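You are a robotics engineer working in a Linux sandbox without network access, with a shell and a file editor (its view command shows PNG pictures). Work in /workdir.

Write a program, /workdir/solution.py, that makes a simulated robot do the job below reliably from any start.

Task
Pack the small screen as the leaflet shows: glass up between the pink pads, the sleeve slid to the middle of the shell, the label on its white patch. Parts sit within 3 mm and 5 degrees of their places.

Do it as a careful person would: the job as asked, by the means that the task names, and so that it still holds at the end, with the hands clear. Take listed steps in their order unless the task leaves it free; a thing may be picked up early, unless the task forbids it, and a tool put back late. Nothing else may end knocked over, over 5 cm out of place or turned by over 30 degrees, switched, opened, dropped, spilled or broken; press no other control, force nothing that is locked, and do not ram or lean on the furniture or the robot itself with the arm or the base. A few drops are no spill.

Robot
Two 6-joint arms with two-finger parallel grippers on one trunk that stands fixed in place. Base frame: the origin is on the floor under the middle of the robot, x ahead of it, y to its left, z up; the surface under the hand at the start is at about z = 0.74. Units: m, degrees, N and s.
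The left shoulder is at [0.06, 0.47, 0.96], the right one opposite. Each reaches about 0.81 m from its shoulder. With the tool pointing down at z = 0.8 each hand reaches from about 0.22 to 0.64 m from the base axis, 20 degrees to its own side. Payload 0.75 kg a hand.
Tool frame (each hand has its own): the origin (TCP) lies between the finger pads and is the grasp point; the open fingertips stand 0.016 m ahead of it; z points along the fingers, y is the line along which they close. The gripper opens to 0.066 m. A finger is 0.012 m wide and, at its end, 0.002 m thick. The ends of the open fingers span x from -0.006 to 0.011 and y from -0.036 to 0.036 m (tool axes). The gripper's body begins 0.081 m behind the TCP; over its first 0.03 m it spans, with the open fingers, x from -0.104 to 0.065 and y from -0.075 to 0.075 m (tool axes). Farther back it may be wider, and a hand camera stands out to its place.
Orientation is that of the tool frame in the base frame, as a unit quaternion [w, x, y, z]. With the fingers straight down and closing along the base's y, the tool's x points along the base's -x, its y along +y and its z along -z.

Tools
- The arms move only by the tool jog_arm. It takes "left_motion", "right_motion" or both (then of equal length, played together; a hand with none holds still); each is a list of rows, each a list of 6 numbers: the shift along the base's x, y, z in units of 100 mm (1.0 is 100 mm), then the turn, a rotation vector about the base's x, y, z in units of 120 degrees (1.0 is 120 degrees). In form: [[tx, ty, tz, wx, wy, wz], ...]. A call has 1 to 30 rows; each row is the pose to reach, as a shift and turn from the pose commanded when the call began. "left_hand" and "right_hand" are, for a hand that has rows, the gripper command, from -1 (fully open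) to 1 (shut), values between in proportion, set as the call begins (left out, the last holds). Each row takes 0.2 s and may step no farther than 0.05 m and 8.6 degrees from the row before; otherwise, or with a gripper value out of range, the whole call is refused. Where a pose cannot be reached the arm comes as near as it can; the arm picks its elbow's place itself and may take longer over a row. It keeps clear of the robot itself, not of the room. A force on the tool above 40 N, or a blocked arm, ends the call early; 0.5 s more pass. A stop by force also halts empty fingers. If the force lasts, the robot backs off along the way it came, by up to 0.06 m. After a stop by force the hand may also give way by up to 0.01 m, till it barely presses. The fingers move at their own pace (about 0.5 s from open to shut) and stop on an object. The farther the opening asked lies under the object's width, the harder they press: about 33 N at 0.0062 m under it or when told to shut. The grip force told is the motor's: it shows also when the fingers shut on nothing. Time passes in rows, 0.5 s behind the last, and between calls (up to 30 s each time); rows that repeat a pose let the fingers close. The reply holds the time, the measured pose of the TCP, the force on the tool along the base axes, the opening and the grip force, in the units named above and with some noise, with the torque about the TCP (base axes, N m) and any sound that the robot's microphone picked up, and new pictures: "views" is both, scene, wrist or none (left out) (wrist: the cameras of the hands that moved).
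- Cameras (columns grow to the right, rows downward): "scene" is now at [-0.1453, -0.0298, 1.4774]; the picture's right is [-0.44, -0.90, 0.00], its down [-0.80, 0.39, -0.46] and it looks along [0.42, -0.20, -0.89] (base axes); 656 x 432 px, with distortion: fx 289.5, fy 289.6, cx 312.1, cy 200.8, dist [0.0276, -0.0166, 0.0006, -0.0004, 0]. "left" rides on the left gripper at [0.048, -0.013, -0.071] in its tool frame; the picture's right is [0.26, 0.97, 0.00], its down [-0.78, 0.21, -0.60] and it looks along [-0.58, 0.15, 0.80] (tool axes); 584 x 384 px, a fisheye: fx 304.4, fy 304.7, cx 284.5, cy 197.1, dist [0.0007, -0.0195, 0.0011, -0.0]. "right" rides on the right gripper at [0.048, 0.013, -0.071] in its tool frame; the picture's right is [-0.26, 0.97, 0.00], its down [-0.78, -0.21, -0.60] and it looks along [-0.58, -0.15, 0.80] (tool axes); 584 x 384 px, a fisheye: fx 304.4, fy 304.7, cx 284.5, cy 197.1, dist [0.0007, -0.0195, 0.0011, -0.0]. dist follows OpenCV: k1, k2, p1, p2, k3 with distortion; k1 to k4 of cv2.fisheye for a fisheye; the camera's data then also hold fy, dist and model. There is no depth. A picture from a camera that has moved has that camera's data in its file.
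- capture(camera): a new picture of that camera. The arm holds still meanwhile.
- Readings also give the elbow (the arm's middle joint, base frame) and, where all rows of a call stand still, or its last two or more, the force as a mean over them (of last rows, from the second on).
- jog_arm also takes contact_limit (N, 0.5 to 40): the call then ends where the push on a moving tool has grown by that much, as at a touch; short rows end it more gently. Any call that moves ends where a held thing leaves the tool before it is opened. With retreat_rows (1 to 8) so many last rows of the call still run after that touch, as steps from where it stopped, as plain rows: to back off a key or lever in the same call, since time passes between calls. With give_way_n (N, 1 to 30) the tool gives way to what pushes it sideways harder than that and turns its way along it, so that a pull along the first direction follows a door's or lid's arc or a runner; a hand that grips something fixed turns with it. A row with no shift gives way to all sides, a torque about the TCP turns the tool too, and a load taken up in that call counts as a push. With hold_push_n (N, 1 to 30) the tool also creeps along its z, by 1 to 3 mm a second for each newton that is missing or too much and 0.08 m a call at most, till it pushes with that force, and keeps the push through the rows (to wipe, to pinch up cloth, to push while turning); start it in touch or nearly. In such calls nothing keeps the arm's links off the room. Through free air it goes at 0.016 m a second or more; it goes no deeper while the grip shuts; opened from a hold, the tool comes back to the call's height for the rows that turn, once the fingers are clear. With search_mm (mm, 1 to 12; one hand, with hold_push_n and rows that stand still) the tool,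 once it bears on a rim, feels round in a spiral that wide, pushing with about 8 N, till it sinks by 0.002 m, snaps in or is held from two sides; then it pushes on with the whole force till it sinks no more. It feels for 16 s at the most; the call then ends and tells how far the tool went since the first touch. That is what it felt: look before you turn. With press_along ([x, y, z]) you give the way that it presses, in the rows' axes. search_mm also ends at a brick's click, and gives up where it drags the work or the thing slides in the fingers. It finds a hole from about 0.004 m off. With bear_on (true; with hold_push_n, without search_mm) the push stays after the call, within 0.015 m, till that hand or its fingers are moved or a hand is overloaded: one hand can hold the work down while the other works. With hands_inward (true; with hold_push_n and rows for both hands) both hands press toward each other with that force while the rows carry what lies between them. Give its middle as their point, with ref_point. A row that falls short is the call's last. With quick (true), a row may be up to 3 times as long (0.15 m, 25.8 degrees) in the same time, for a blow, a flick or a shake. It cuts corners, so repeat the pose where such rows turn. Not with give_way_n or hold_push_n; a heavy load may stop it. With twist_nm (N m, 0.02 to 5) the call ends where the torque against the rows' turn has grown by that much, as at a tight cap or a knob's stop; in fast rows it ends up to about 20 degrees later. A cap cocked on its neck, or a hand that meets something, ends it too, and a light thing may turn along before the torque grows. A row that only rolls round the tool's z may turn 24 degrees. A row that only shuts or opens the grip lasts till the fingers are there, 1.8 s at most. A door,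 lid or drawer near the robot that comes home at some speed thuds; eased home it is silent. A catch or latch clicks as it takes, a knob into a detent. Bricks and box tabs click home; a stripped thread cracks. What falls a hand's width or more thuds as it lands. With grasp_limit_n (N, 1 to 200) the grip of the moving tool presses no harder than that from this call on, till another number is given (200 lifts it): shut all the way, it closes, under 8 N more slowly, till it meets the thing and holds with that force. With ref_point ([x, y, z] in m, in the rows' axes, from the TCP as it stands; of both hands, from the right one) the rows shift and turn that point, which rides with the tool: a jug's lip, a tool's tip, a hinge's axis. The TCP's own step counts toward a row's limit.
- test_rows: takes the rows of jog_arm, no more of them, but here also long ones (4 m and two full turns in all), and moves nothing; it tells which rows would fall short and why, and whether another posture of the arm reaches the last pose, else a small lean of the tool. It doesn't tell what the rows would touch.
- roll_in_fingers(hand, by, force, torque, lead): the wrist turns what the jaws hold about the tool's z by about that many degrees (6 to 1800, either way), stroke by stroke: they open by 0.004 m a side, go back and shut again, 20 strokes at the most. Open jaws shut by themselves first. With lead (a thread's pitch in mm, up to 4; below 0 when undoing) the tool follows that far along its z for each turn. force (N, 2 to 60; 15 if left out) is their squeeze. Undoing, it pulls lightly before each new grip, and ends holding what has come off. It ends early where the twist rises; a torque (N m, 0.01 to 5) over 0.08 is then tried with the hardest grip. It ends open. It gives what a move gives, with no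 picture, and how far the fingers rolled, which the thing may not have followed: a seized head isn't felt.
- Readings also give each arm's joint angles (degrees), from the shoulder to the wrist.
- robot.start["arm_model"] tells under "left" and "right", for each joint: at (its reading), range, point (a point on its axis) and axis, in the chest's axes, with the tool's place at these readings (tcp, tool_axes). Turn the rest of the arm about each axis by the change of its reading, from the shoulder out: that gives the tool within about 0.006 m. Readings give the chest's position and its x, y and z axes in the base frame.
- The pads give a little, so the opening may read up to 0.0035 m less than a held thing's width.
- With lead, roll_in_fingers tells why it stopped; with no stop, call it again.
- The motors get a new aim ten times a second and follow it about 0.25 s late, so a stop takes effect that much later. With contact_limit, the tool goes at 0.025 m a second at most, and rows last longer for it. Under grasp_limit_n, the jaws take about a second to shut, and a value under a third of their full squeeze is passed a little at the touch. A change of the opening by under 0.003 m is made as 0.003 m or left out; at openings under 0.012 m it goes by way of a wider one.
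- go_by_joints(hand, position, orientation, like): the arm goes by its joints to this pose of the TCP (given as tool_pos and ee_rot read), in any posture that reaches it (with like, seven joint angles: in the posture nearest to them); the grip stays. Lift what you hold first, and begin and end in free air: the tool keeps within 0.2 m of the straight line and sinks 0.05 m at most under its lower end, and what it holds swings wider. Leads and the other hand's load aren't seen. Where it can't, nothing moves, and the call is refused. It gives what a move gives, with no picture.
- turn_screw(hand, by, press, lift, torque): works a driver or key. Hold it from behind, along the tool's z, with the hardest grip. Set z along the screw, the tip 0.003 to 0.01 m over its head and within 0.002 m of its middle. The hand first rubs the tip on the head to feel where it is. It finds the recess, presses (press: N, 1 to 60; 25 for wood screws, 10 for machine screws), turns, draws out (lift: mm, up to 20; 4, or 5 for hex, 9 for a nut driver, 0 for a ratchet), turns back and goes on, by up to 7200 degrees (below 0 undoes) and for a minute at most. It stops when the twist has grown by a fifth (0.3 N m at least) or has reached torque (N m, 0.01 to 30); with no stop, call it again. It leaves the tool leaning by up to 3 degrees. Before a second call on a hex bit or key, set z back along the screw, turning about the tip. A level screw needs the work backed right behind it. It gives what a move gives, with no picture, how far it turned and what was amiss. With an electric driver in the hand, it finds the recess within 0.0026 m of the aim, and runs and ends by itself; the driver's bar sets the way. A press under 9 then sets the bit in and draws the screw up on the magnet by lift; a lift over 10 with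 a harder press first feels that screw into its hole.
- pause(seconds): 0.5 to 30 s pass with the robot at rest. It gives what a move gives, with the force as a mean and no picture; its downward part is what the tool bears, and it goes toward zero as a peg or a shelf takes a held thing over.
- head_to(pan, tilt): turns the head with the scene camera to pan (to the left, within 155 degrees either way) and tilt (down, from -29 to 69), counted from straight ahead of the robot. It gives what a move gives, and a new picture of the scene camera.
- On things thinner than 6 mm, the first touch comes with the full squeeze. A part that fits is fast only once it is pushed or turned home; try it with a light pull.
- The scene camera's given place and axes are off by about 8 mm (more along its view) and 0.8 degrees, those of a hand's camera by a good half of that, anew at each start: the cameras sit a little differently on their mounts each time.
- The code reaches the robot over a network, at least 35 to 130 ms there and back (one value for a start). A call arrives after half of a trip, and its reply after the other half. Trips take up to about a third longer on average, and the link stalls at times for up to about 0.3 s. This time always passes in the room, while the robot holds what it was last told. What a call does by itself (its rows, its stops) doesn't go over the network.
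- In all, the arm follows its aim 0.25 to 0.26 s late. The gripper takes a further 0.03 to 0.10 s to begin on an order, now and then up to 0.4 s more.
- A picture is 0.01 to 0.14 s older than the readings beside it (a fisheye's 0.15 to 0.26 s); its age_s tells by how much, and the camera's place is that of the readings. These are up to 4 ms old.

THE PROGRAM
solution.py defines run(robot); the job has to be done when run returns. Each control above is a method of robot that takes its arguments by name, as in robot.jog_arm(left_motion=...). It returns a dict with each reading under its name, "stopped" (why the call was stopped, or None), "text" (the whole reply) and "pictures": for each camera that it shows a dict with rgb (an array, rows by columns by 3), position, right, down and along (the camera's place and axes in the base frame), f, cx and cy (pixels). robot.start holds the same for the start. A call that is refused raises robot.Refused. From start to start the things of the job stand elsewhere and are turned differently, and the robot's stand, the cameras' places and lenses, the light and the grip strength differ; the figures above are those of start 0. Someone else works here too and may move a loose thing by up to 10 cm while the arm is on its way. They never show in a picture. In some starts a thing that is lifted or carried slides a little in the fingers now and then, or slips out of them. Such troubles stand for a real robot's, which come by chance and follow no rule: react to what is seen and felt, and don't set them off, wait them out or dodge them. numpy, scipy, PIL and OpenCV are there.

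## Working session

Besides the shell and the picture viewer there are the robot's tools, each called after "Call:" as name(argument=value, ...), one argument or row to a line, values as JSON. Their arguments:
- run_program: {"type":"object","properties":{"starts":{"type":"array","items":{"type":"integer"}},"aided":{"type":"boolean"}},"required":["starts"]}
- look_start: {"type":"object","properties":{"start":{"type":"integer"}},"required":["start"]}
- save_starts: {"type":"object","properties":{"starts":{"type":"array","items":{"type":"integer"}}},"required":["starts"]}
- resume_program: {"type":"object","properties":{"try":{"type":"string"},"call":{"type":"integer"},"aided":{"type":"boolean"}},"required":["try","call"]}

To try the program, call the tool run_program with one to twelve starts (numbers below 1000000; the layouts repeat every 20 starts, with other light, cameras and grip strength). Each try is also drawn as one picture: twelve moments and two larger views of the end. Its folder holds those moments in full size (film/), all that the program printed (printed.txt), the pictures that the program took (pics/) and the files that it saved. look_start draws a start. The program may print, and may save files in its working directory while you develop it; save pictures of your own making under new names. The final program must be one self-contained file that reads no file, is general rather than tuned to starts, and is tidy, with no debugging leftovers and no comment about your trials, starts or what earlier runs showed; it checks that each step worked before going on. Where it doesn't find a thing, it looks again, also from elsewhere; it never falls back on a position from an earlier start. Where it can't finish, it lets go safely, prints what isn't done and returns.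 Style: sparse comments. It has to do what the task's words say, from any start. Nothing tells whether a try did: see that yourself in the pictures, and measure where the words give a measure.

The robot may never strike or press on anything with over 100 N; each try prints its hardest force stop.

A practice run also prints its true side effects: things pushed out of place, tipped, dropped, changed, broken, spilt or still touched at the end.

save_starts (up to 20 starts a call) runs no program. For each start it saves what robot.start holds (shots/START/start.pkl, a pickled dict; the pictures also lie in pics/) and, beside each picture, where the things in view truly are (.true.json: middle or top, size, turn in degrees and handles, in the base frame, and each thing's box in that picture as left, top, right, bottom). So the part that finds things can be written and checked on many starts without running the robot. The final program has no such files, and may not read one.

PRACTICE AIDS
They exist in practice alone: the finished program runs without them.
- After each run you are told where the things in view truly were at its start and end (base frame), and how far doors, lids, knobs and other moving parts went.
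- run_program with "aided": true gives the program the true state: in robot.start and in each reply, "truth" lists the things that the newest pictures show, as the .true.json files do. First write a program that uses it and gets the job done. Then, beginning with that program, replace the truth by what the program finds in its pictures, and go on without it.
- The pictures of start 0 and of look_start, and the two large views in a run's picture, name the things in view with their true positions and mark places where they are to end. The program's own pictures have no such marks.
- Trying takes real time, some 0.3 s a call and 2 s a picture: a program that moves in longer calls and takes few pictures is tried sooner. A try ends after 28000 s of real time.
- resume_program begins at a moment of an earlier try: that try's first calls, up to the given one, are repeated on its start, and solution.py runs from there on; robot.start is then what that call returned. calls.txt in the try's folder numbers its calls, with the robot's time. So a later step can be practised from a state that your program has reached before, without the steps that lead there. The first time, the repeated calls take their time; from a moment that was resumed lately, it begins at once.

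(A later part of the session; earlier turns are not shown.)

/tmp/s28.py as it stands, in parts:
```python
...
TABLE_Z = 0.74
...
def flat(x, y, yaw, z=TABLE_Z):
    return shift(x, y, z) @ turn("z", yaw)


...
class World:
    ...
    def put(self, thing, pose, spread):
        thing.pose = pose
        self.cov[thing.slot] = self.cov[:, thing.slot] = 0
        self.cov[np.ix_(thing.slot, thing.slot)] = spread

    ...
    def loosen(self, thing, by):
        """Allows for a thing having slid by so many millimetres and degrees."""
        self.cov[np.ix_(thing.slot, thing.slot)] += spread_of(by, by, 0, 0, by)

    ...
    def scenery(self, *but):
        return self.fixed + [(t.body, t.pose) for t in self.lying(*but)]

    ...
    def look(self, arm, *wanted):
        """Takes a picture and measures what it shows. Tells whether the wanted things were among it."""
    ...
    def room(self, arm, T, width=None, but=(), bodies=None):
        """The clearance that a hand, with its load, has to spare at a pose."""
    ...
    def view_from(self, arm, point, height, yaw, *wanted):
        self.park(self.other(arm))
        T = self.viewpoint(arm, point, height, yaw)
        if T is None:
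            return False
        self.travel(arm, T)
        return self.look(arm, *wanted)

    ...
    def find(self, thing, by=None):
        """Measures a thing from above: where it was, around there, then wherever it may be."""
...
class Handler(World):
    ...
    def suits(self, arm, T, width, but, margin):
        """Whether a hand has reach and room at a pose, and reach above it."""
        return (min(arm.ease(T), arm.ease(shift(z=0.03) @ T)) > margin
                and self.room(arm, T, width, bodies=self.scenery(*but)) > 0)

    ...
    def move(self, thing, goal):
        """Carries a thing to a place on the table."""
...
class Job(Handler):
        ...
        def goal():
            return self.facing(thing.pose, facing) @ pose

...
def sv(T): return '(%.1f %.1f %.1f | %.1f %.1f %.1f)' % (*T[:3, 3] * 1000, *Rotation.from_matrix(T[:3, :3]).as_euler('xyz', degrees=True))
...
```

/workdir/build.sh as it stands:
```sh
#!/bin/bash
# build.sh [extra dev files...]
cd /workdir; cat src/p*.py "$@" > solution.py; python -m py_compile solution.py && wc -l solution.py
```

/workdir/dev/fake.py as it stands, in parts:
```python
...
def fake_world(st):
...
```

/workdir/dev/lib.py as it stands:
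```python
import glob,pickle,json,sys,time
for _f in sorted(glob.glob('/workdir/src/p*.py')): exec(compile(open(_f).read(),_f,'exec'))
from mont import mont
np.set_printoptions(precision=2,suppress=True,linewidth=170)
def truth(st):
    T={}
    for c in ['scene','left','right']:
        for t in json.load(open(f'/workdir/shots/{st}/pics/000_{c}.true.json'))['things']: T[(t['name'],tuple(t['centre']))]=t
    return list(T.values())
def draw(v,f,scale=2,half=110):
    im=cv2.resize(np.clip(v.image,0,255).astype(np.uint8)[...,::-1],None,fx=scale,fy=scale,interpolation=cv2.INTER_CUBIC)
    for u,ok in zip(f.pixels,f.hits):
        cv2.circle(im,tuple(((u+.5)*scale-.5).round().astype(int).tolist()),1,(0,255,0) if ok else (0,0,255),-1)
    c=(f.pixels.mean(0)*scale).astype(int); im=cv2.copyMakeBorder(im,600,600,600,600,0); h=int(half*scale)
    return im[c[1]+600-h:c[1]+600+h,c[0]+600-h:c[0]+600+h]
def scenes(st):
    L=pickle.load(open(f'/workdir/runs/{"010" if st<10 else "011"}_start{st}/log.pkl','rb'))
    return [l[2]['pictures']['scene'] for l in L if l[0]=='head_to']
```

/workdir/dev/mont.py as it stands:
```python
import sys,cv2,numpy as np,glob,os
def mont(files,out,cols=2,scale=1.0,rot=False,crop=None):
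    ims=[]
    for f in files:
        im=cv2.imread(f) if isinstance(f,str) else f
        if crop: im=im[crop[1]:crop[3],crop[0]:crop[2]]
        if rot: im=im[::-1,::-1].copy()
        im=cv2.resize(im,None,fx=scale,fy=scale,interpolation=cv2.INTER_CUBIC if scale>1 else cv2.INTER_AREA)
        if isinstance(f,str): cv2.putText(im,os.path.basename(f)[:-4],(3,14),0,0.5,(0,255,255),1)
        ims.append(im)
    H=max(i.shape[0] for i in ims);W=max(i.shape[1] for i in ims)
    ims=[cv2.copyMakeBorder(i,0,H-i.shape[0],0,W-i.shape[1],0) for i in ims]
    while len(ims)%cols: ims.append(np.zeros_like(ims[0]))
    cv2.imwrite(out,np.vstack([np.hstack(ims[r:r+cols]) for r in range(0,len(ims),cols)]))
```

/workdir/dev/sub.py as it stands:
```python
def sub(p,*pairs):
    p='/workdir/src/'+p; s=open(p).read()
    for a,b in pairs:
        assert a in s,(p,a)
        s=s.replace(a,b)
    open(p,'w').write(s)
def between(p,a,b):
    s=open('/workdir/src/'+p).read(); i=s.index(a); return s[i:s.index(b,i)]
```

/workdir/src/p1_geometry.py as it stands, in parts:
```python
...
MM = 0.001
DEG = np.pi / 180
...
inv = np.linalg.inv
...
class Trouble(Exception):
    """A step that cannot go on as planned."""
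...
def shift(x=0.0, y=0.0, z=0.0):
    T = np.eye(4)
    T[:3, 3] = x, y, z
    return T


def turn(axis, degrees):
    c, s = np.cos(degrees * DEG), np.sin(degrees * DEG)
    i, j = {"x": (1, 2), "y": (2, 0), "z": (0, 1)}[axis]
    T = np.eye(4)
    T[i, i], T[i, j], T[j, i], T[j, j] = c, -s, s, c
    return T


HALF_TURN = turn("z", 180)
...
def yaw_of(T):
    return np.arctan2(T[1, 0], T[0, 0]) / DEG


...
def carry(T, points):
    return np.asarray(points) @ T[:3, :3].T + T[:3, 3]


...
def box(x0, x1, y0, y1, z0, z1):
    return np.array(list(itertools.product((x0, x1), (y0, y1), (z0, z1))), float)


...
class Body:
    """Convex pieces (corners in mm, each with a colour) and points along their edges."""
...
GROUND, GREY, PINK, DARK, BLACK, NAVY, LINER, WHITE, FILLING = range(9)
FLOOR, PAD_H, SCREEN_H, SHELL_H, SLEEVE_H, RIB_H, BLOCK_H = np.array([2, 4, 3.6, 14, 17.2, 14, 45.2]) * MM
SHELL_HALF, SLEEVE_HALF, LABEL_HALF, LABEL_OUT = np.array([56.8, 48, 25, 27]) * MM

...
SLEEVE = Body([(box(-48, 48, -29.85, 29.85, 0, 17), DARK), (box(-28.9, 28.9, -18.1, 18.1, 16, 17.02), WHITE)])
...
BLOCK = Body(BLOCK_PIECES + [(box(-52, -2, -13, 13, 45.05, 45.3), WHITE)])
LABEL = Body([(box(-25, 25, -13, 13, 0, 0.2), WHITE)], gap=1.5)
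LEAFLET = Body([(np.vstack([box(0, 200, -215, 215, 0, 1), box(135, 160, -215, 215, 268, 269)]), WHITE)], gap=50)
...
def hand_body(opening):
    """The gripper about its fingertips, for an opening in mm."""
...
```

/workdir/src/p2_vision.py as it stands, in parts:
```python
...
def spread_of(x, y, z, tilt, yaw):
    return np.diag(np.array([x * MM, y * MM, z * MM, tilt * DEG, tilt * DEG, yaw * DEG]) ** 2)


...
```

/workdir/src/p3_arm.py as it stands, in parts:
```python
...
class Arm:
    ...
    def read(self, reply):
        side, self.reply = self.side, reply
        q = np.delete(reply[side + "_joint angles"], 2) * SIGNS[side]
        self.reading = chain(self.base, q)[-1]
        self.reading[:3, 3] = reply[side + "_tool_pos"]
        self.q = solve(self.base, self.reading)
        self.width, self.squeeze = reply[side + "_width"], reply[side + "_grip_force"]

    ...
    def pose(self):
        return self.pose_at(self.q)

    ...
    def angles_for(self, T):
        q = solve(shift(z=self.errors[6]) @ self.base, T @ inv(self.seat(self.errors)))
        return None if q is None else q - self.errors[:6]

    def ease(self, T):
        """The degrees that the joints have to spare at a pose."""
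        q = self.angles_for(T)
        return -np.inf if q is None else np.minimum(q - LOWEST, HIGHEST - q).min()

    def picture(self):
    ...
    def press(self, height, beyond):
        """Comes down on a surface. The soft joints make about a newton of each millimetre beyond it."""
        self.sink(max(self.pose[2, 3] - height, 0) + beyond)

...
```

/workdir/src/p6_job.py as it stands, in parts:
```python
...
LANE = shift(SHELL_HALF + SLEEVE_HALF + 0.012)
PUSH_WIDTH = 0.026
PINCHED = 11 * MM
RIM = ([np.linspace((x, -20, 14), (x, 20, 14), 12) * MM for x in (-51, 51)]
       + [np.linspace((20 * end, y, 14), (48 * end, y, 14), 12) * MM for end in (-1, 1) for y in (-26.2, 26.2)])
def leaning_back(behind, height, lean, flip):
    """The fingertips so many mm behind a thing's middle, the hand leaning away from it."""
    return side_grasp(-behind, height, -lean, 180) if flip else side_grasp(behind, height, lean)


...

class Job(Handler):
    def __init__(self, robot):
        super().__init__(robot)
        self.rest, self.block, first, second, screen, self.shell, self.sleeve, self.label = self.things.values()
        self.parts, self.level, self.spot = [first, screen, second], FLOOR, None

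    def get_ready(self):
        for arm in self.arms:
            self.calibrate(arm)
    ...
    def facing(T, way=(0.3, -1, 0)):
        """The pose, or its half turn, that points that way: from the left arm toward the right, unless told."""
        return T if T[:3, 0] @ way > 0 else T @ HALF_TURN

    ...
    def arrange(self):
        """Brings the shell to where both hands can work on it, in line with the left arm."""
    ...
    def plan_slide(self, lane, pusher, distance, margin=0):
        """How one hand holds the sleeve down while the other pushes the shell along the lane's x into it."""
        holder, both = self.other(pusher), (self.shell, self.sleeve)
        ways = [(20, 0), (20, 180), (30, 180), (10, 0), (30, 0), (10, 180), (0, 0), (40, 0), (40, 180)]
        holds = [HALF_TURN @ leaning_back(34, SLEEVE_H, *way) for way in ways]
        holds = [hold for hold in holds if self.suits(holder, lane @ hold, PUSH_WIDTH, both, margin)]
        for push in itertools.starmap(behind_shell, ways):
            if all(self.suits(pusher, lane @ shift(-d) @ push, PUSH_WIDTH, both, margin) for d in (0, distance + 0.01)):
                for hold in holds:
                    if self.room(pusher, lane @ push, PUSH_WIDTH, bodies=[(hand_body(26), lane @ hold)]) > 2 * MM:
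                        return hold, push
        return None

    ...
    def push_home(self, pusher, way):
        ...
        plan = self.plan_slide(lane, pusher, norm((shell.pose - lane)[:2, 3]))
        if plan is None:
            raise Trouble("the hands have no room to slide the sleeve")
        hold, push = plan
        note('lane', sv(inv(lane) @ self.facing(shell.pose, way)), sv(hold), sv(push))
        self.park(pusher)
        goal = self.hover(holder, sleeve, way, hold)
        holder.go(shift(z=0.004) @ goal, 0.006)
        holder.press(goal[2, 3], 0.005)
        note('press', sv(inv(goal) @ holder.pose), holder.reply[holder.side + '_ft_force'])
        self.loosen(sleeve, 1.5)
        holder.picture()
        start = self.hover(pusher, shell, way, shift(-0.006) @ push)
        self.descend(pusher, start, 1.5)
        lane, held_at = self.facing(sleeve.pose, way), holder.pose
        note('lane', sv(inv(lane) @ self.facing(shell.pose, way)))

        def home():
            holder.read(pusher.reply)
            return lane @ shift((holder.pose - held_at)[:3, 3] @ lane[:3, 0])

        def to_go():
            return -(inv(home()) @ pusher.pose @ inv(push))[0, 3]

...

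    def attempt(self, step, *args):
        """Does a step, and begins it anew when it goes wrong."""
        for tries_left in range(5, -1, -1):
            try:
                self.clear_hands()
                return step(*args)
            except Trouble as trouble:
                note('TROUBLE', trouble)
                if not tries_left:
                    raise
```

View /workdir/start0/pics/000_scene.png

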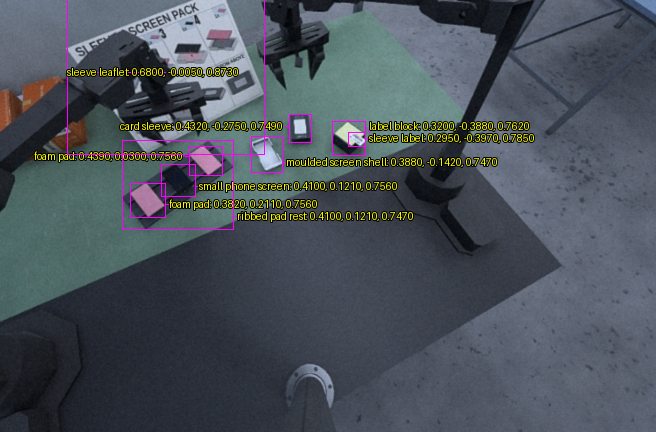

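```bash
cd /workdir; ls runs | tail -8; cat dev/fake.py; for f in dev/x4.py dev/x5.py dev/x2.py dev/x1.py; do echo "== $f"; cut -c1-200 $f | head -70; done | head -120
```

```text
026_start2
026_start4
026_start7
027_start2
027_start4
028_start4
029_start4
030_start4
from lib import *
class FakeRobot:
    def __init__(s,st): s.start=pickle.load(open(f'/workdir/shots/{st}/start.pkl','rb'))
    def go_by_joints(s,**k): return s.start
def all_truth(st):
    import re
    T={}
    for t in truth(st): T.setdefault(t['name'],[]).append(t)
    return T
def fake_world(st):
    w=World(FakeRobot(st)); T=all_truth(st); th=w.things
    def P(t,z=TABLE_Z,dy=0): return flat(t['centre'][0],t['centre'][1],t['yaw']+dy,z)
    th['shell'].pose=P(T['moulded screen shell'][0]); th['sleeve'].pose=P(T['card sleeve'][0]); th['block'].pose=P(T['label block'][0],dy=90)
    s=T['small phone screen'][0]; th['screen'].pose=P(s,0.754); th['rest'].pose=P(s)
    th['first pad'].pose=th['screen'].pose@shift(y=-0.095); th['second pad'].pose=th['screen'].pose@shift(y=0.095)
    if 'sleeve leaflet' in T: w.fixed.append((LEAFLET,P(T['sleeve leaflet'][0],dy=90)@shift(-0.0965)))
    for a in w.arms: a.q=a.angles_for(w.parking(a))
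    return w
== dev/x4.py


def run(robot):
    w=Job(robot); a=w.left
    def trace(tag,n=14,how='pause'):
        P=[];Q=[]
        for i in range(n):
            if how=='pause': r=robot.pause(seconds=0.5)
            elif how=='cap': r=robot.capture(camera='left')
            else: r=robot.jog_arm(left_motion=[[0]*6])
            if 'left_tool_pos' in r: a.read(r)
            P.append(a.reading[:3,3]*1000); Q.append(a.q)
        P=np.array(P);Q=np.array(Q); c=solve(a.base,a.command)
        note(tag,how,'t',r.get('t'),'\n  j5-c',(Q[:,4]-c[4]),'\n  rad ',(P-P.mean(0))@unit((a.reading-a.base)[:3,3]*[1,1,0]),'\n  z   ',P[:,2]-P[:,2].mean(),'\n  std q',Q.std(0))
    for x,y,yaw in ((0.28,-0.01,-65),(0.33,0.13,0),(0.5,0.3,0)):
        T=flat(x,y,yaw,0.82)@DOWN
        a.go(T,0.04); trace('arrive'); trace('rows',10,'rows')
        a.go(shift(z=-0.01)@T,0.006); trace('down')
        c=solve(a.base,a.command)
        for d in (0.15,0.3,0.45,0.6,0.3,0,-0.3):
            a.play([c+[0,0,0,0,d,0]]*2); trace('j5 %+.2f'%d,6)
== dev/x5.py


def run(robot):
    w=Job(robot); a=w.left
    w.calibrate(a); w.survey(w.rest,w.block,*w.parts,w.shell,w.sleeve); w.find(w.rest)
    plain=Arm.open_to; mode=[0,0]; alarms=[0]
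    play=Arm.play
    def tolerant(s,commands,**o):
        for i in range(4):
            try: return play(s,commands,**o)
            except Trouble as e:
                if 'left the tool' not in str(e): raise
                alarms[0]+=1
                if s.width<0.04: raise
                k=int(np.argmin([norm(c-s.relaxed()) for c in commands])); commands=commands[min(k,len(commands)-2):]
    Arm.play=tolerant
    def opener(s,width,force=None):
        plain(s,*(mode if force else (width,)))
    Arm.open_to=opener
    def cycle(p,width,force):
        mode[:]=width*MM,force; alarms[0]=0
        GRIPS[p.kind]=(0.045,3,-2.5*MM,(3,))
        w.find(p)
        if p.pose[2,3]<0.75: raise Trouble('low')
        g=[g for g in side_grasps(p) if w.suits(a,p.pose@g,OPEN,(p,),1)][0]
        w.take(a,p,g); home=p.pose; out=['%d/%g w%.1f f%.1f:'%(width,force,a.width*1000,a.squeeze)]
        def m(tag):
            p.body=pad_body(a.width); ok=w.track_load(w.picture(a),a); t=inv(a.grip); e=Rotation.from_matrix(a.grip[:3,:3]@g[:3,:3]).as_euler('xyz',degrees=True)
            out.append('%s%.1f/%.0f%s%s'%(tag,t[2,3]*1000,e[1],'' if ok else '?','!'*alarms[0])); alarms[0]=0
        try:
            m(''); a.go(shift(z=0.012)@a.pose,0.01); m('up ')
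            P=a.pose
            for k in range(2):
                a.go(shift(0.03,0,0)@P@turn('z',40),0.025); a.go(P,0.025); m('')
            w.set_down(a,home)
        finally: print(' '.join(out))
    modes=[(0,1.5),(47,5),(0,2),(48,5),(46,5),(47,2),(0,2.5),(45,3)]
    k=int(abs(robot.start['left_tool_pos'][0])*1e4)%8
    for i,(width,f) in enumerate(modes[k:]+modes[:k]):
        for p in (w.parts[2*(i%2)],w.parts[2-2*(i%2)]):
            try: w.clear_hands(); cycle(p,width,f); break
            except Exception as e:
                if str(e)!='low': print('  !',str(e)[:70])
== dev/x2.py


def pinch(beta,gamma,flip):
    return shift(-38*MM,0,45.8*MM)@turn('z',gamma)@turn('y',90+beta)@turn('z',90*flip)
def snap(w,tag):
    a=w.right
    a.picture(); w.left.picture(); note('snap',tag,sv(a.pose),'w %.1f f %.1f'%(a.width*1000,a.squeeze))
def watch(w,point,yaw=-60,dist=0.13,lean=45):
    a=w.left
    for d in (0,0.03,0.06,0.09,0.12,0.15):
        for y in (yaw,yaw-15,yaw+15,yaw-30):
            T=shift(*point)@turn('z',y)@turn('y',-lean)@shift(-0.35*(dist+d),0,dist+d)@DOWN
            if a.ease(T)>3 and w.room(a,T)>0.015: w.travel(a,T); return
    note('no watch')
def run(robot):
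    w=World(robot); T=w.things; a=w.right
    for x in w.arms: w.calibrate(x)
    w.survey(*T.values())
    B=T['block']; S=T['sleeve']
    for t in (S,B):
        w.find(t)
        for h,dy in ((0.1,-50),(0.09,50),(0.05,0)):
            w.view_from(a,t.pose[:3,3]+[0,0,t.body.corners[:,2].max()],h,wrap(yaw_of(t.pose),180)+dy,t)
    beta=40; P=pinch(beta,0,1)
    a.open_to(0.034)
    w.travel(a,B.pose@P@shift(z=-0.04))
    watch(w,B.pose[:3,3]+[0,0,0.045],-45); w.look(a,B); snap(w,'before')
    a.go(B.pose@P@shift(z=-0.015),0.01); w.look(a,B)
    a.go(B.pose@P,0.006,0.5*MM); snap(w,'around')
    a.open_to(0.012); snap(w,'half')
    a.open_to(0,20); snap(w,'shut')
    w.left_B=B
    for s in (10,20,30,40,55):
        a.go(B.pose@shift(0.45*s*MM,0,0.89*s*MM)@P,0.004); snap(w,'peel %d'%s)
    Q=S.pose if abs(wrap(yaw_of(S.pose)))<90 else S.pose@turn('z',180)
    Q=Q@shift(LABEL_OUT,0,SLEEVE_H-BLOCK_H)
    w.park(w.left); w.travel(a,Q@shift(5*MM,0,45*MM)@P,0.02); watch(w,S.pose[:3,3]+[0,0,0.02]); snap(w,'over')
    a.go(Q@shift(8.4*MM,0,28*MM)@P,0.006,0.5*MM); snap(w,'near')
    for th in (40,30,20,10,4):
        a.go(Q@shift(36*MM*(1-np.cos(th*DEG)),0,36*MM*np.sin(th*DEG))@P,0.004); snap(w,'lay %d'%th)
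    a.open_to(0.006); snap(w,'open')
    for d in (5,12,20,35):
        a.go(Q@shift(-d*MM,0,(3+d*0.2)*MM)@P,0.004); snap(w,'back %d'%d)
    w.travel(w.left,w.parking(w.left)); w.view_from(a,S.pose[:3,3]+[0,0,0.017],0.05,0,S)
== dev/x1.py


def run(robot):
    w=World(robot); T=w.things
    for a in w.arms: w.calibrate(a)
    w.survey(*T.values())
    for t in T.values(): note(t.name,None if t.pose is None else sv(t.pose))
    for t in T.values():
```

```bash
cd /workdir; grep -l "def watch" runs/*/solution.py; for r in 008_start0 009_start1; do ls runs/$r; grep -h snap runs/$r/printed.txt runs/$r/notes.txt 2>/dev/null| cut -c1-120; done
```

```text
runs/014_start12/solution.py
runs/015_start12/solution.py
runs/016_start12/solution.py
calls.txt
film
film.png
log.pkl
pics
printed.txt
solution.py
calls.txt
film
film.png
log.pkl
pics
printed.txt
solution.py
```

```bash
cd /workdir; for r in 014_start12 015_start12 016_start12; do ls runs/$r; grep -h snap runs/$r/printed.txt runs/$r/notes.txt 2>/dev/null| cut -c1-120; done
```

```text
calls.txt
film
film.png
fits.pkl
log.pkl
notes.txt
pics
printed.txt
solution.py
    w.travel(a,B.pose@P@shift(z=-0.04)); w.look(a,B); snap(w,'before')
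    w.travel(a,B.pose@P@shift(z=-0.04)); w.look(a,B); snap(w,'before')
calls.txt
film
film.png
fits.pkl
log.pkl
notes.txt
pics
printed.txt
solution.py
calls.txt
film
film.png
fits.pkl
log.pkl
notes.txt
pics
printed.txt
solution.py
[48] snap before (498.7 -293.8 812.7 | 129.5 -0.3 54.6) w 33.9 f 0.1
[55] snap around (522.0 -309.5 785.4 | 130.1 0.2 55.3) w 33.9 f 0.1
[58] snap half (522.7 -309.3 785.4 | 130.2 0.1 55.5) w 12.0 f 0.1
[61] snap shut (523.5 -310.0 787.5 | 130.1 -0.1 55.4) w 0.1 f 7.2
[64] snap peel 10 (525.9 -310.4 792.6 | 130.0 -0.1 55.2) w 0.1 f 7.3
[67] snap peel 20 (529.2 -313.8 802.1 | 130.0 -0.1 55.1) w 0.1 f 7.1
[70] snap peel 30 (532.6 -316.5 810.2 | 130.2 -0.0 55.3) w 0.1 f 6.8
[73] snap peel 40 (535.9 -318.6 820.5 | 130.2 -0.1 55.2) w 0.1 f 7.2
[76] snap peel 55 (541.3 -322.3 833.9 | 130.2 -0.1 55.1) w 0.1 f 7.2
[83] snap over (427.7 -224.7 801.4 | 130.0 0.3 99.9) w 0.1 f 7.1
[116] snap near (432.9 -222.0 787.3 | 129.8 -0.0 100.1) w 0.1 f 7.2
[119] snap lay 40 (432.2 -223.2 780.7 | 129.7 -0.3 99.9) w 0.1 f 6.9
[122] snap lay 30 (428.6 -224.5 776.0 | 130.1 -0.1 99.9) w 0.1 f 7.4
[125] snap lay 20 (425.5 -224.2 770.4 | 130.2 -0.0 99.9) w 0.1 f 7.1
[128] snap lay 10 (423.4 -225.9 762.6 | 130.5 0.2 99.9) w 0.1 f 7.0
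[131] snap lay 4 (424.0 -223.3 759.9 | 130.3 -0.0 100.1) w 0.1 f 6.8
[134] snap open (425.2 -222.7 761.3 | 130.0 -0.2 99.9) w 6.2 f 0.1
[137] snap back 5 (419.9 -225.9 761.4 | 129.8 -0.2 100.1) w 6.1 f 0.0
[140] snap back 12 (411.3 -227.4 761.4 | 130.1 -0.0 99.9) w 6.2 f 0.1
[143] snap back 20 (403.9 -229.5 762.2 | 130.3 0.2 100.0) w 6.2 f 0.0
[146] snap back 35 (390.2 -232.0 765.1 | 130.4 0.4 99.9) w 6.2 f 0.1
```

```bash
cd /workdir/dev; python show.py 016_start12 47 48 54 55 72 73 75 76 82 83 115 116 raw s=0.62 c=4
```

```text
[47, 48, 54, 55, 72, 73, 75, 76, 82, 83, 115, 116]
```

View /workdir/v/a.png

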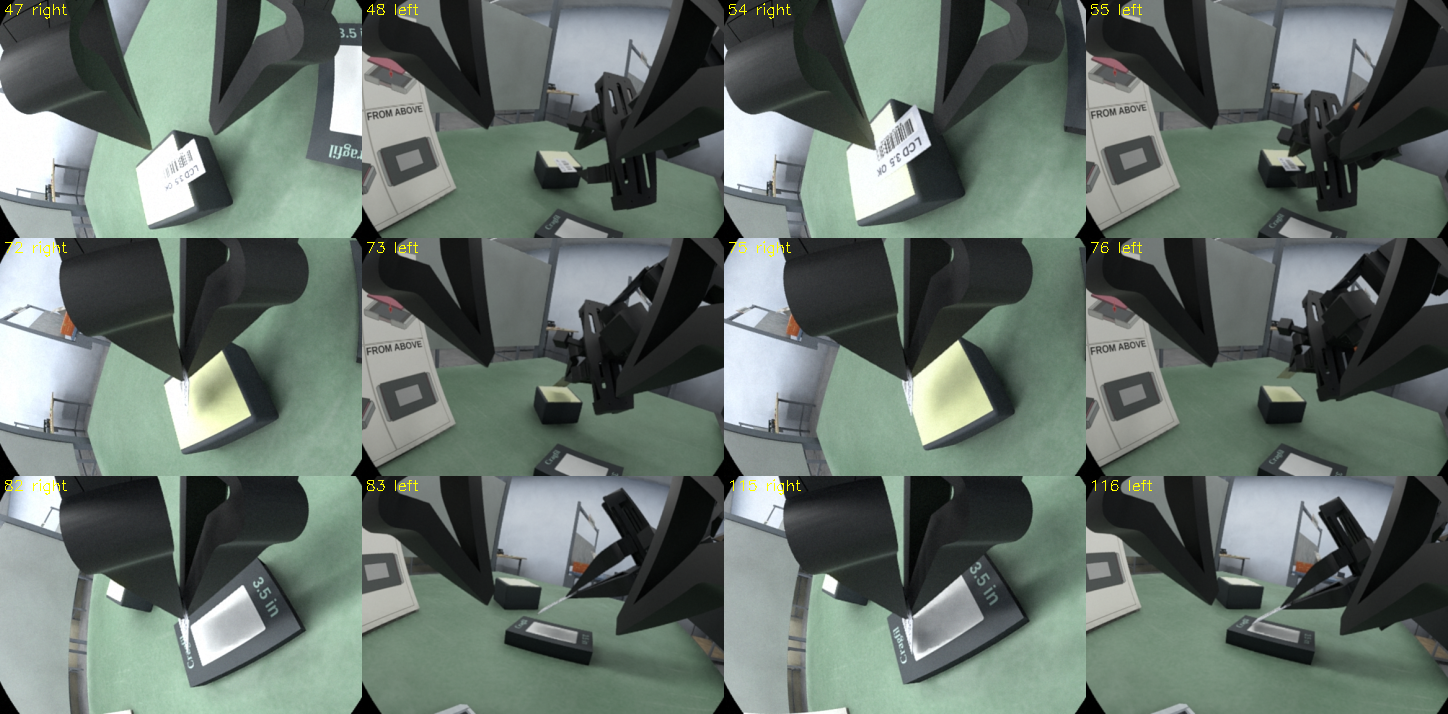

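```bash
cd /workdir/dev; python show.py 016_start12 119 122 125 128 131 134 137 140 143 146 raw s=1.3 c=5 crop=200,120,420,300; python show.py 016_start12 130 133 139 145 160 raw s=0.8 c=5 crop=150,120,480,384 o=b; python - <<'E'
import cv2,numpy as np
a=cv2.imread('/workdir/v/a.png');b=cv2.imread('/workdir/v/b.png')
W=max(a.shape[1],b.shape[1]); p=lambda x:np.pad(x,((0,0),(0,W-x.shape[1]),(0,0)))
cv2.imwrite('/workdir/v/a.png',np.vstack([p(a),p(b)]))
E
```

```text
[119, 122, 125, 128, 131, 134, 137, 140, 143, 146]
[130, 133, 139, 145, 152]
```

View /workdir/v/a.png

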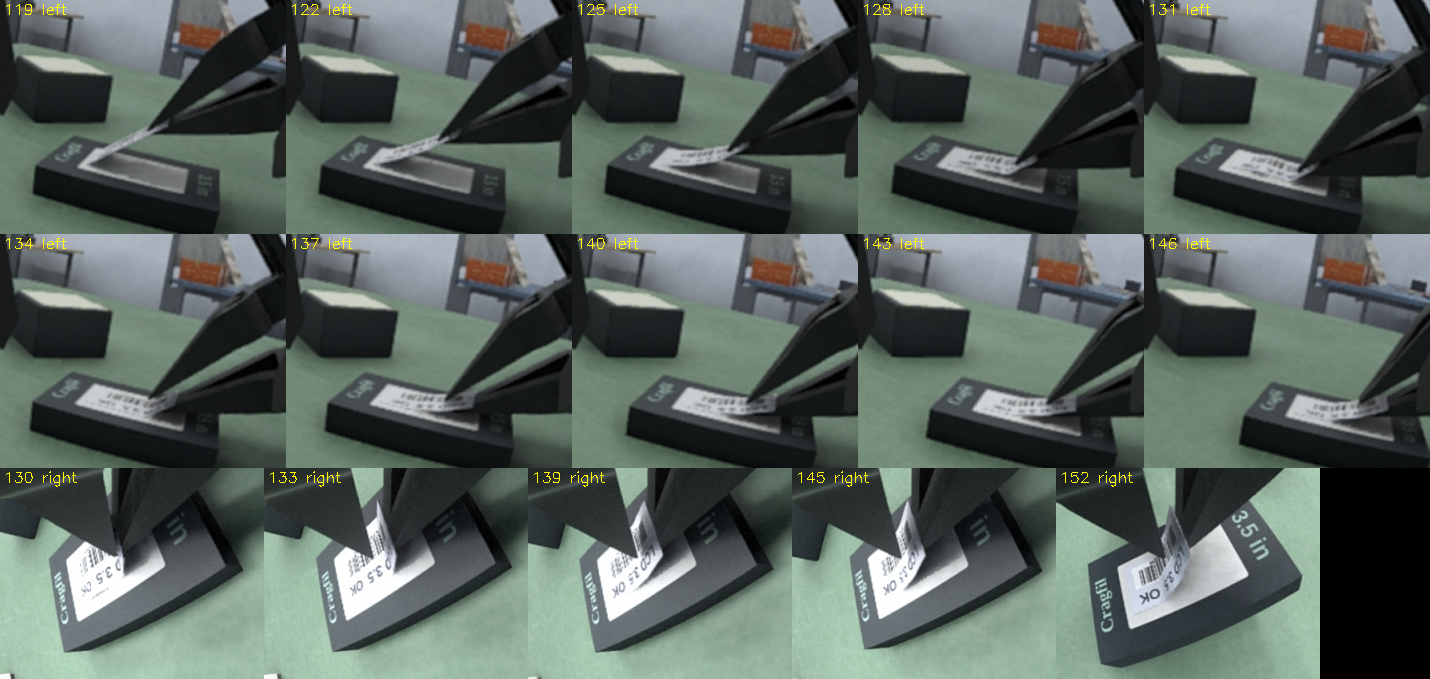

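```bash
cd /workdir/dev; cat > /tmp/e1.py <<'E'
exec(open('/workdir/dev/sub.py').read())
sub('p1_geometry.py',
("SHELL_HALF, SLEEVE_HALF, LABEL_HALF, LABEL_OUT = np.array([56.8, 48, 25, 27]) * MM",
 "SHELL_HALF, SLEEVE_HALF, LABEL_HALF, LABEL_FREE = np.array([56.8, 48, 25, 36]) * MM"),
("LABEL = Body([(box(-25, 25, -13, 13, 0, 0.2), WHITE)], gap=1.5)",
 "# The label's origin is where it is pinched.\nLABEL = Body([(box(-14, 36, -13, 13, -0.1, 0.1), GREY)], gap=1.5)"))
sub('p6_job.py',
("PUSH_WIDTH = 0.026\nPINCHED = 11 * MM\n",
 "PUSH_WIDTH, PINCH_WIDTH, DAB_WIDTH = 0.026, 0.034, 0.013\n"
 "LEANS = ((20, 0), (20, 180), (30, 180), (10, 0), (30, 0), (10, 180), (0, 0), (40, 0), (40, 180))\n"
 "TAB, PEELED, LAID = shift(-38 * MM, 0, BLOCK_H + 0.6 * MM), shift(0.025, 0, 0.05), 11\n"),
(between('p6_job.py','def pinch(','class Job'),
'''def pinch(swing, flip):
    """The fingertips on the label's tab. They come at it from aside by swing."""
    aside = np.sin(swing * DEG)
    return shift(-5.5 * MM * abs(aside), -4 * MM * aside) @ turn("y", 90) @ turn("x", swing) @ turn("z", flip)


def laying(slope, rise):
    """The label's pinched end over the patch, when the free end is in place and the label rises from there."""
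    return shift(LABEL_HALF) @ turn("y", rise) @ shift(-LABEL_FREE) @ turn("y", slope - rise)


def dab(along, lean, flip):
    """The fingertips' lower corners on the patch, so many mm toward the label's free end."""
    return HALF_TURN @ leaning_back(along - 5 * (lean > 0), 0, lean, flip)


'''),
('''        ways = [(20, 0), (20, 180), (30, 180), (10, 0), (30, 0), (10, 180), (0, 0), (40, 0), (40, 180)]
        holds = [HALF_TURN @ leaning_back(34, SLEEVE_H, *way) for way in ways]''',
'''        holds = [HALF_TURN @ leaning_back(34, SLEEVE_H, *lean) for lean in LEANS]'''),
("itertools.starmap(behind_shell, ways)","itertools.starmap(behind_shell, LEANS)"),
("holder.press(goal[2, 3], 0.005)","holder.press(goal[2, 3], 0.0035)"),
("        self.loosen(sleeve, 1.5)\n        holder.picture()\n","        self.loosen(sleeve, 1.5)\n"),
("        lane, held_at = self.facing(sleeve.pose, way), holder.pose\n","        holder.read(pusher.reply)\n        lane, held_at = self.facing(sleeve.pose, way), holder.pose\n"),
("                holder.picture()\n",""),
("        holder.picture()\n        pusher.picture()\n",""),
("    def attempt(self, step, *args):",
'''    def overlap(self):
        """The shell's pose in the sleeve's frame, and whether it has entered."""
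        lane = self.facing(self.sleeve.pose)
        T = inv(lane) @ self.facing(self.shell.pose, lane[:3, 0])
        return T, abs(T[0, 3]) < SHELL_HALF + SLEEVE_HALF - 3 * MM and abs(T[1, 3]) < 5 * MM

    def gauge(self):
        """Measures sleeve and shell anew."""
        shell, sleeve, (before, entered) = self.shell, self.sleeve, self.overlap()
        self.find(sleeve)
        if not entered:
            self.find(shell, self.left)
            return self.overlap()
        self.put(shell, self.facing(sleeve.pose) @ before, spread_of(4, 1, 0.5, 0.1, 1))
        for yaw, arm in itertools.product((0, 60, -60), (self.right, self.left)):
            if self.view_from(arm, sleeve.pose[:3, 3], 0.09, yaw, sleeve, shell):
                return self.overlap()
        raise Trouble("the shell does not show in the sleeve")

    def line_up(self):
        """Sets the sleeve down with its mouth before the shell's end."""
        for _ in range(4):
            T = self.overlap()[0]
            mouth = carry(inv(T), [-SLEEVE_HALF, 0, 0])
            note('line', sv(T), mouth * 1000)
            if abs(mouth[1]) < 1.5 * MM and abs(yaw_of(T)) < 3 and 0 < mouth[0] - SHELL_HALF < 0.02:
                return
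            self.move(self.sleeve, self.facing(self.shell.pose) @ LANE)
            self.look(self.last_arm, self.shell)
        raise Trouble("the sleeve does not come into line")

    def slide(self):
        """Pushes the shell into the sleeve until both ends stand out alike."""
        T, entered = self.gauge()
        if not entered:
            self.arrange()
            self.line_up()
        for limit in (1.5, 1.5, 2, 2.4):
            T, entered = self.overlap()
            note('offset', sv(T))
            if abs(T[0, 3]) < limit * MM:
                return
            self.push_home(self.left if T[0, 3] < 0 else self.right, -np.sign(T[0, 3]) * self.facing(self.sleeve.pose)[:3, 0])
            if not self.gauge()[1]:
                break
        raise Trouble("the sleeve is not at the shell's middle")

    # ------------------------------------------------------------ label

    def patch(self, sleeve=None):
        """The patch's frame. Its x points to the left hand, as the label's free end will."""
        return self.facing(self.sleeve.pose if sleeve is None else sleeve) @ HALF_TURN @ shift(z=SLEEVE_H)

    def plan_laying(self, patch, hold, margin=1):
        """The label's slope, and the lean of the left hand that presses it."""
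        both, pack = (self.shell, self.sleeve), [(SLEEVE, patch @ shift(z=-SLEEVE_H - 2 * MM))]
        for slope in range(40, 66, 5):
            touch, laid = (patch @ laying(slope, rise) @ hold for rise in (slope, LAID))
            if all(self.suits(self.right, T, DAB_WIDTH, (*both, self.label), margin) for T in (touch, laid, shift(*-0.03 * patch[:3, 0]) @ laid)) \\
                    and self.room(self.right, laid, DAB_WIDTH, (self.label,), pack) > 0:
                for lean in LEANS:
                    if all(self.suits(self.left, patch @ dab(x, *lean), DAB_WIDTH, both, margin) for x in (-22, 22)) and \\
                            self.room(self.left, patch @ dab(17, *lean), DAB_WIDTH, bodies=[(hand_body(13), laid)]) > 4 * MM:
                        return slope, lean
        return None

    def pinches(self):
        """The slopes and holds with which the right hand can peel the label, the gentlest first."""
        tab = self.block.pose @ TAB
        for slope, swing, flip in sorted(itertools.product(range(30, 61, 5), (0, 20, -20, 35, -35, 50, -50), (90, -90)),
                                         key=lambda p: abs(p[0] - 37) + 0.3 * abs(p[1])):
            T = turn("y", slope) @ pinch(swing, flip)
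            if all(self.right.ease(there) > 3 and self.room(self.right, there, PINCH_WIDTH, bodies=self.scenery(self.block)) > 0
                   for there in (tab @ T, tab @ T @ shift(z=-0.04), tab @ PEELED @ T)):
                yield slope, pinch(swing, flip), (swing, flip)

    def attempt(self, step, *args):'''))
E
python /tmp/e1.py; cat lib.py | head -20
cat > r5.py <<'E'
from fake import *
import fake
fake.World=Job
def note(*a): pass
for st in map(int,sys.argv[1:]) if sys.argv[1:] else range(20):
    w=fake_world(st); w.find=lambda *a:None
    w.move=lambda t,g: None
    t=time.time()
    try: w.arrange()
    except Trouble as e: print(st,e); continue
    g=w.spot; lane=g@LANE
    for p in w.parts: p.pose=None
    out=[]
    for slope,hold,(sw,f) in w.pinches():
        r=w.plan_laying(w.patch(lane),hold)
        out.append('%d/%d%s:%s'%(slope,sw,'+-'[f<0],'%d,%d%s'%(r[0],r[1][0],'f'*(r[1][1]>0)) if r else 'no'))
    ok=[o for o in out if 'no' not in o]
    print(st,lane[:2,3].round(2),round(yaw_of(g)),out[0],'|',' '.join(ok[:5]),'%.1fs'%(time.time()-t))
E
cd ..; ./build.sh; cd dev; python r5.py
```

```text
import glob,pickle,json,sys,time
for _f in sorted(glob.glob('/workdir/src/p*.py')): exec(compile(open(_f).read(),_f,'exec'))
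from mont import mont
np.set_printoptions(precision=2,suppress=True,linewidth=170)
def truth(st):
    T={}
    for c in ['scene','left','right']:
        for t in json.load(open(f'/workdir/shots/{st}/pics/000_{c}.true.json'))['things']: T[(t['name'],tuple(t['centre']))]=t
    return list(T.values())
def draw(v,f,scale=2,half=110):
    im=cv2.resize(np.clip(v.image,0,255).astype(np.uint8)[...,::-1],None,fx=scale,fy=scale,interpolation=cv2.INTER_CUBIC)
    for u,ok in zip(f.pixels,f.hits):
        cv2.circle(im,tuple(((u+.5)*scale-.5).round().astype(int).tolist()),1,(0,255,0) if ok else (0,0,255),-1)
    c=(f.pixels.mean(0)*scale).astype(int); im=cv2.copyMakeBorder(im,600,600,600,600,0); h=int(half*scale)
    return im[c[1]+600-h:c[1]+600+h,c[0]+600-h:c[0]+600+h]
def scenes(st):
    L=pickle.load(open(f'/workdir/runs/{"010" if st<10 else "011"}_start{st}/log.pkl','rb'))
    return [l[2]['pictures']['scene'] for l in L if l[0]=='head_to']
1448 solution.py
0 [ 0.35 -0.09] -62 50/-50-:no | 55/-35+:45,30 55/-35-:40,30 60/-20+:40,30 60/-35+:45,30 0.2s
1 [ 0.26 -0.15] -88 35/20+:no | 35/-50-:50,30f 40/-50-:50,30f 45/-50-:50,30f 50/-35+:45,30f 50/-35-:40,30f 0.7s
2 [ 0.35 -0.09] -62 35/-20+:40,30 | 35/-20+:40,30 35/-20-:40,30 40/-20+:40,30 40/-20-:40,30 35/-35+:45,30 0.4s
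3 [ 0.35 -0.09] -62 35/20+:40,30 | 35/20+:40,30 35/20-:40,30 40/20+:40,30 40/20-:40,30 35/-35+:45,30 0.3s
4 [ 0.36 -0.07] -61 35/50-:no | 60/0-:40,30 60/20-:40,30 0.2s
5 [ 0.35 -0.09] -62 35/20-:40,30 | 35/20-:40,30 40/20+:40,30 40/20-:40,30 35/-35+:45,30 35/-35-:40,30 0.4s
6 [ 0.35 -0.18] -66 60/-35+:no |  0.2s
7 [ 0.31 -0.08] -73 35/-20+:40,30f | 35/-20+:40,30f 35/-20-:40,30f 40/-20+:40,30f 40/-20-:40,30f 30/-20+:40,30f 0.6s
8 [ 0.31 -0.1 ] -74 35/20+:40,30f | 35/20+:40,30f 35/20-:45,30f 45/0-:40,30f 40/20+:40,30f 40/20-:45,30f 0.5s
9 [ 0.34 -0.1 ] -72 35/35+:no | 50/0+:50,30f 50/0-:40,30f 55/0+:50,30f 55/0-:40,30f 50/20+:50,30f 0.7s
10 [ 0.35 -0.14] -64 35/0+:40,40 | 35/0+:40,40 35/0-:40,40 40/0+:40,40 40/0-:40,40 30/0+:40,40 0.3s
11 [ 0.26 -0.23] -91 35/35-:no |  0.8s
12 [ 0.35 -0.14] -64 35/0+:40,40 | 35/0+:40,40 35/0-:40,40 40/0+:40,40 40/0-:40,40 35/20+:40,40 0.3s
13 [ 0.35 -0.14] -64 35/20-:40,40 | 35/20-:40,40 40/20+:40,40 40/20-:40,40 30/20-:40,40 50/0+:45,40 0.3s
14 [ 0.45 -0.09] -64 35/20+:no | 45/0-:55,40 50/0-:55,40 60/0-:55,40 0.5s
15 [ 0.35 -0.18] -66 40/20+:no |  0.8s
16 [ 0.27 -0.11] -87 35/20+:no | 50/0+:40,20f 55/0+:40,20f 0.4s
17 [ 0.35 -0.09] -62 35/35-:no | 50/20+:40,30 50/20-:40,30 60/0-:40,30 50/-35+:45,30 50/-35-:40,30 0.3s
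18 [ 0.35 -0.09] -62 35/-20+:no | 45/-20-:40,30 50/-20-:40,30 60/20-:40,30 0.6s
19 [ 0.27 -0.11] -87 40/-20+:40,20f | 40/-20+:40,20f 40/-20-:40,20f 45/-20+:40,20f 45/-20-:40,20f 50/-20+:40,20f 0.4s
```

```bash
cd /workdir/dev; cat > r6.py <<'E'
from fake import *
import fake
fake.World=Job
def note(*a): pass
w=fake_world(2)
for t in w.things.values(): t.pose=None
for x,y,yaw in ((0.35,-0.09,-62),(0.27,-0.11,-87),(0.35,-0.18,-66),(0.26,-0.23,-91),(0.45,-0.09,-64)):
  for d in (180,0):
    patch=flat(x,y,yaw+d,TABLE_Z+SLEEVE_H); pack=[(SLEEVE, patch @ shift(z=-SLEEVE_H - 2 * MM))]; out=[]
    for sw in (-50,-35,-20,0,20,35,50):
        o=[]
        for f in (90,-90):
            hold=pinch(sw,f); best=None
            for slope in range(35,75,5):
                touch,laid=(patch @ laying(slope, rise) @ hold for rise in (slope, LAID))
                e=min(w.right.ease(T) for T in (touch,laid,shift(*-0.03*patch[:3,0])@laid)); r=w.room(w.right,laid,DAB_WIDTH,(),pack)
                if e>1 and r>0: best=slope; break
            o.append(str(best or '--'))
        out.append('%d:%s'%(sw,'/'.join(o)))
    print(x,y,yaw+d,' '.join(out))
patch=flat(0.35,-0.09,118,TABLE_Z+SLEEVE_H)
for sw in (-35,0,35):
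    T=patch@laying(50,LAID)@pinch(sw,90); print(sw,T[:3,2],w.right.angles_for(T))
E
python r6.py
```

```text
0.35 -0.09 118 -50:--/-- -35:45/40 -20:40/35 0:35/35 20:35/40 35:--/-- 50:--/--
0.35 -0.09 -62 -50:--/50 -35:45/40 -20:40/35 0:50/50 20:--/-- 35:--/-- 50:--/--
0.27 -0.11 93 -50:--/-- -35:45/40 -20:40/35 0:35/35 20:--/-- 35:--/70 50:60/--
0.27 -0.11 -87 -50:--/50 -35:45/40 -20:40/45 0:50/50 20:60/60 35:65/70 50:--/--
0.35 -0.18 114 -50:--/50 -35:45/40 -20:40/35 0:35/35 20:35/40 35:40/-- 50:--/--
0.35 -0.18 -66 -50:--/50 -35:45/40 -20:40/35 0:35/35 20:45/45 35:60/60 50:--/--
0.26 -0.23 89 -50:--/50 -35:45/40 -20:40/35 0:35/35 20:--/-- 35:--/-- 50:70/--
0.26 -0.23 -91 -50:--/50 -35:45/40 -20:40/35 0:35/35 20:35/40 35:40/45 50:50/--
0.45 -0.09 116 -50:--/-- -35:--/-- -20:--/-- 0:35/35 20:35/40 35:40/45 50:--/--
0.45 -0.09 -64 -50:--/50 -35:45/40 -20:45/45 0:70/-- 20:--/-- 35:--/-- 50:--/--
-35 [-0.75  0.2  -0.63] [ 35.65  64.35  52.63  37.3   99.18 -11.73]
0 [-0.3   0.57 -0.77] [ 34.61  40.15  97.55  54.18  51.95 -31.89]
35 [ 0.26  0.73 -0.63] [  40.91   32.48  125.41  135.42   33.27 -104.52]
```

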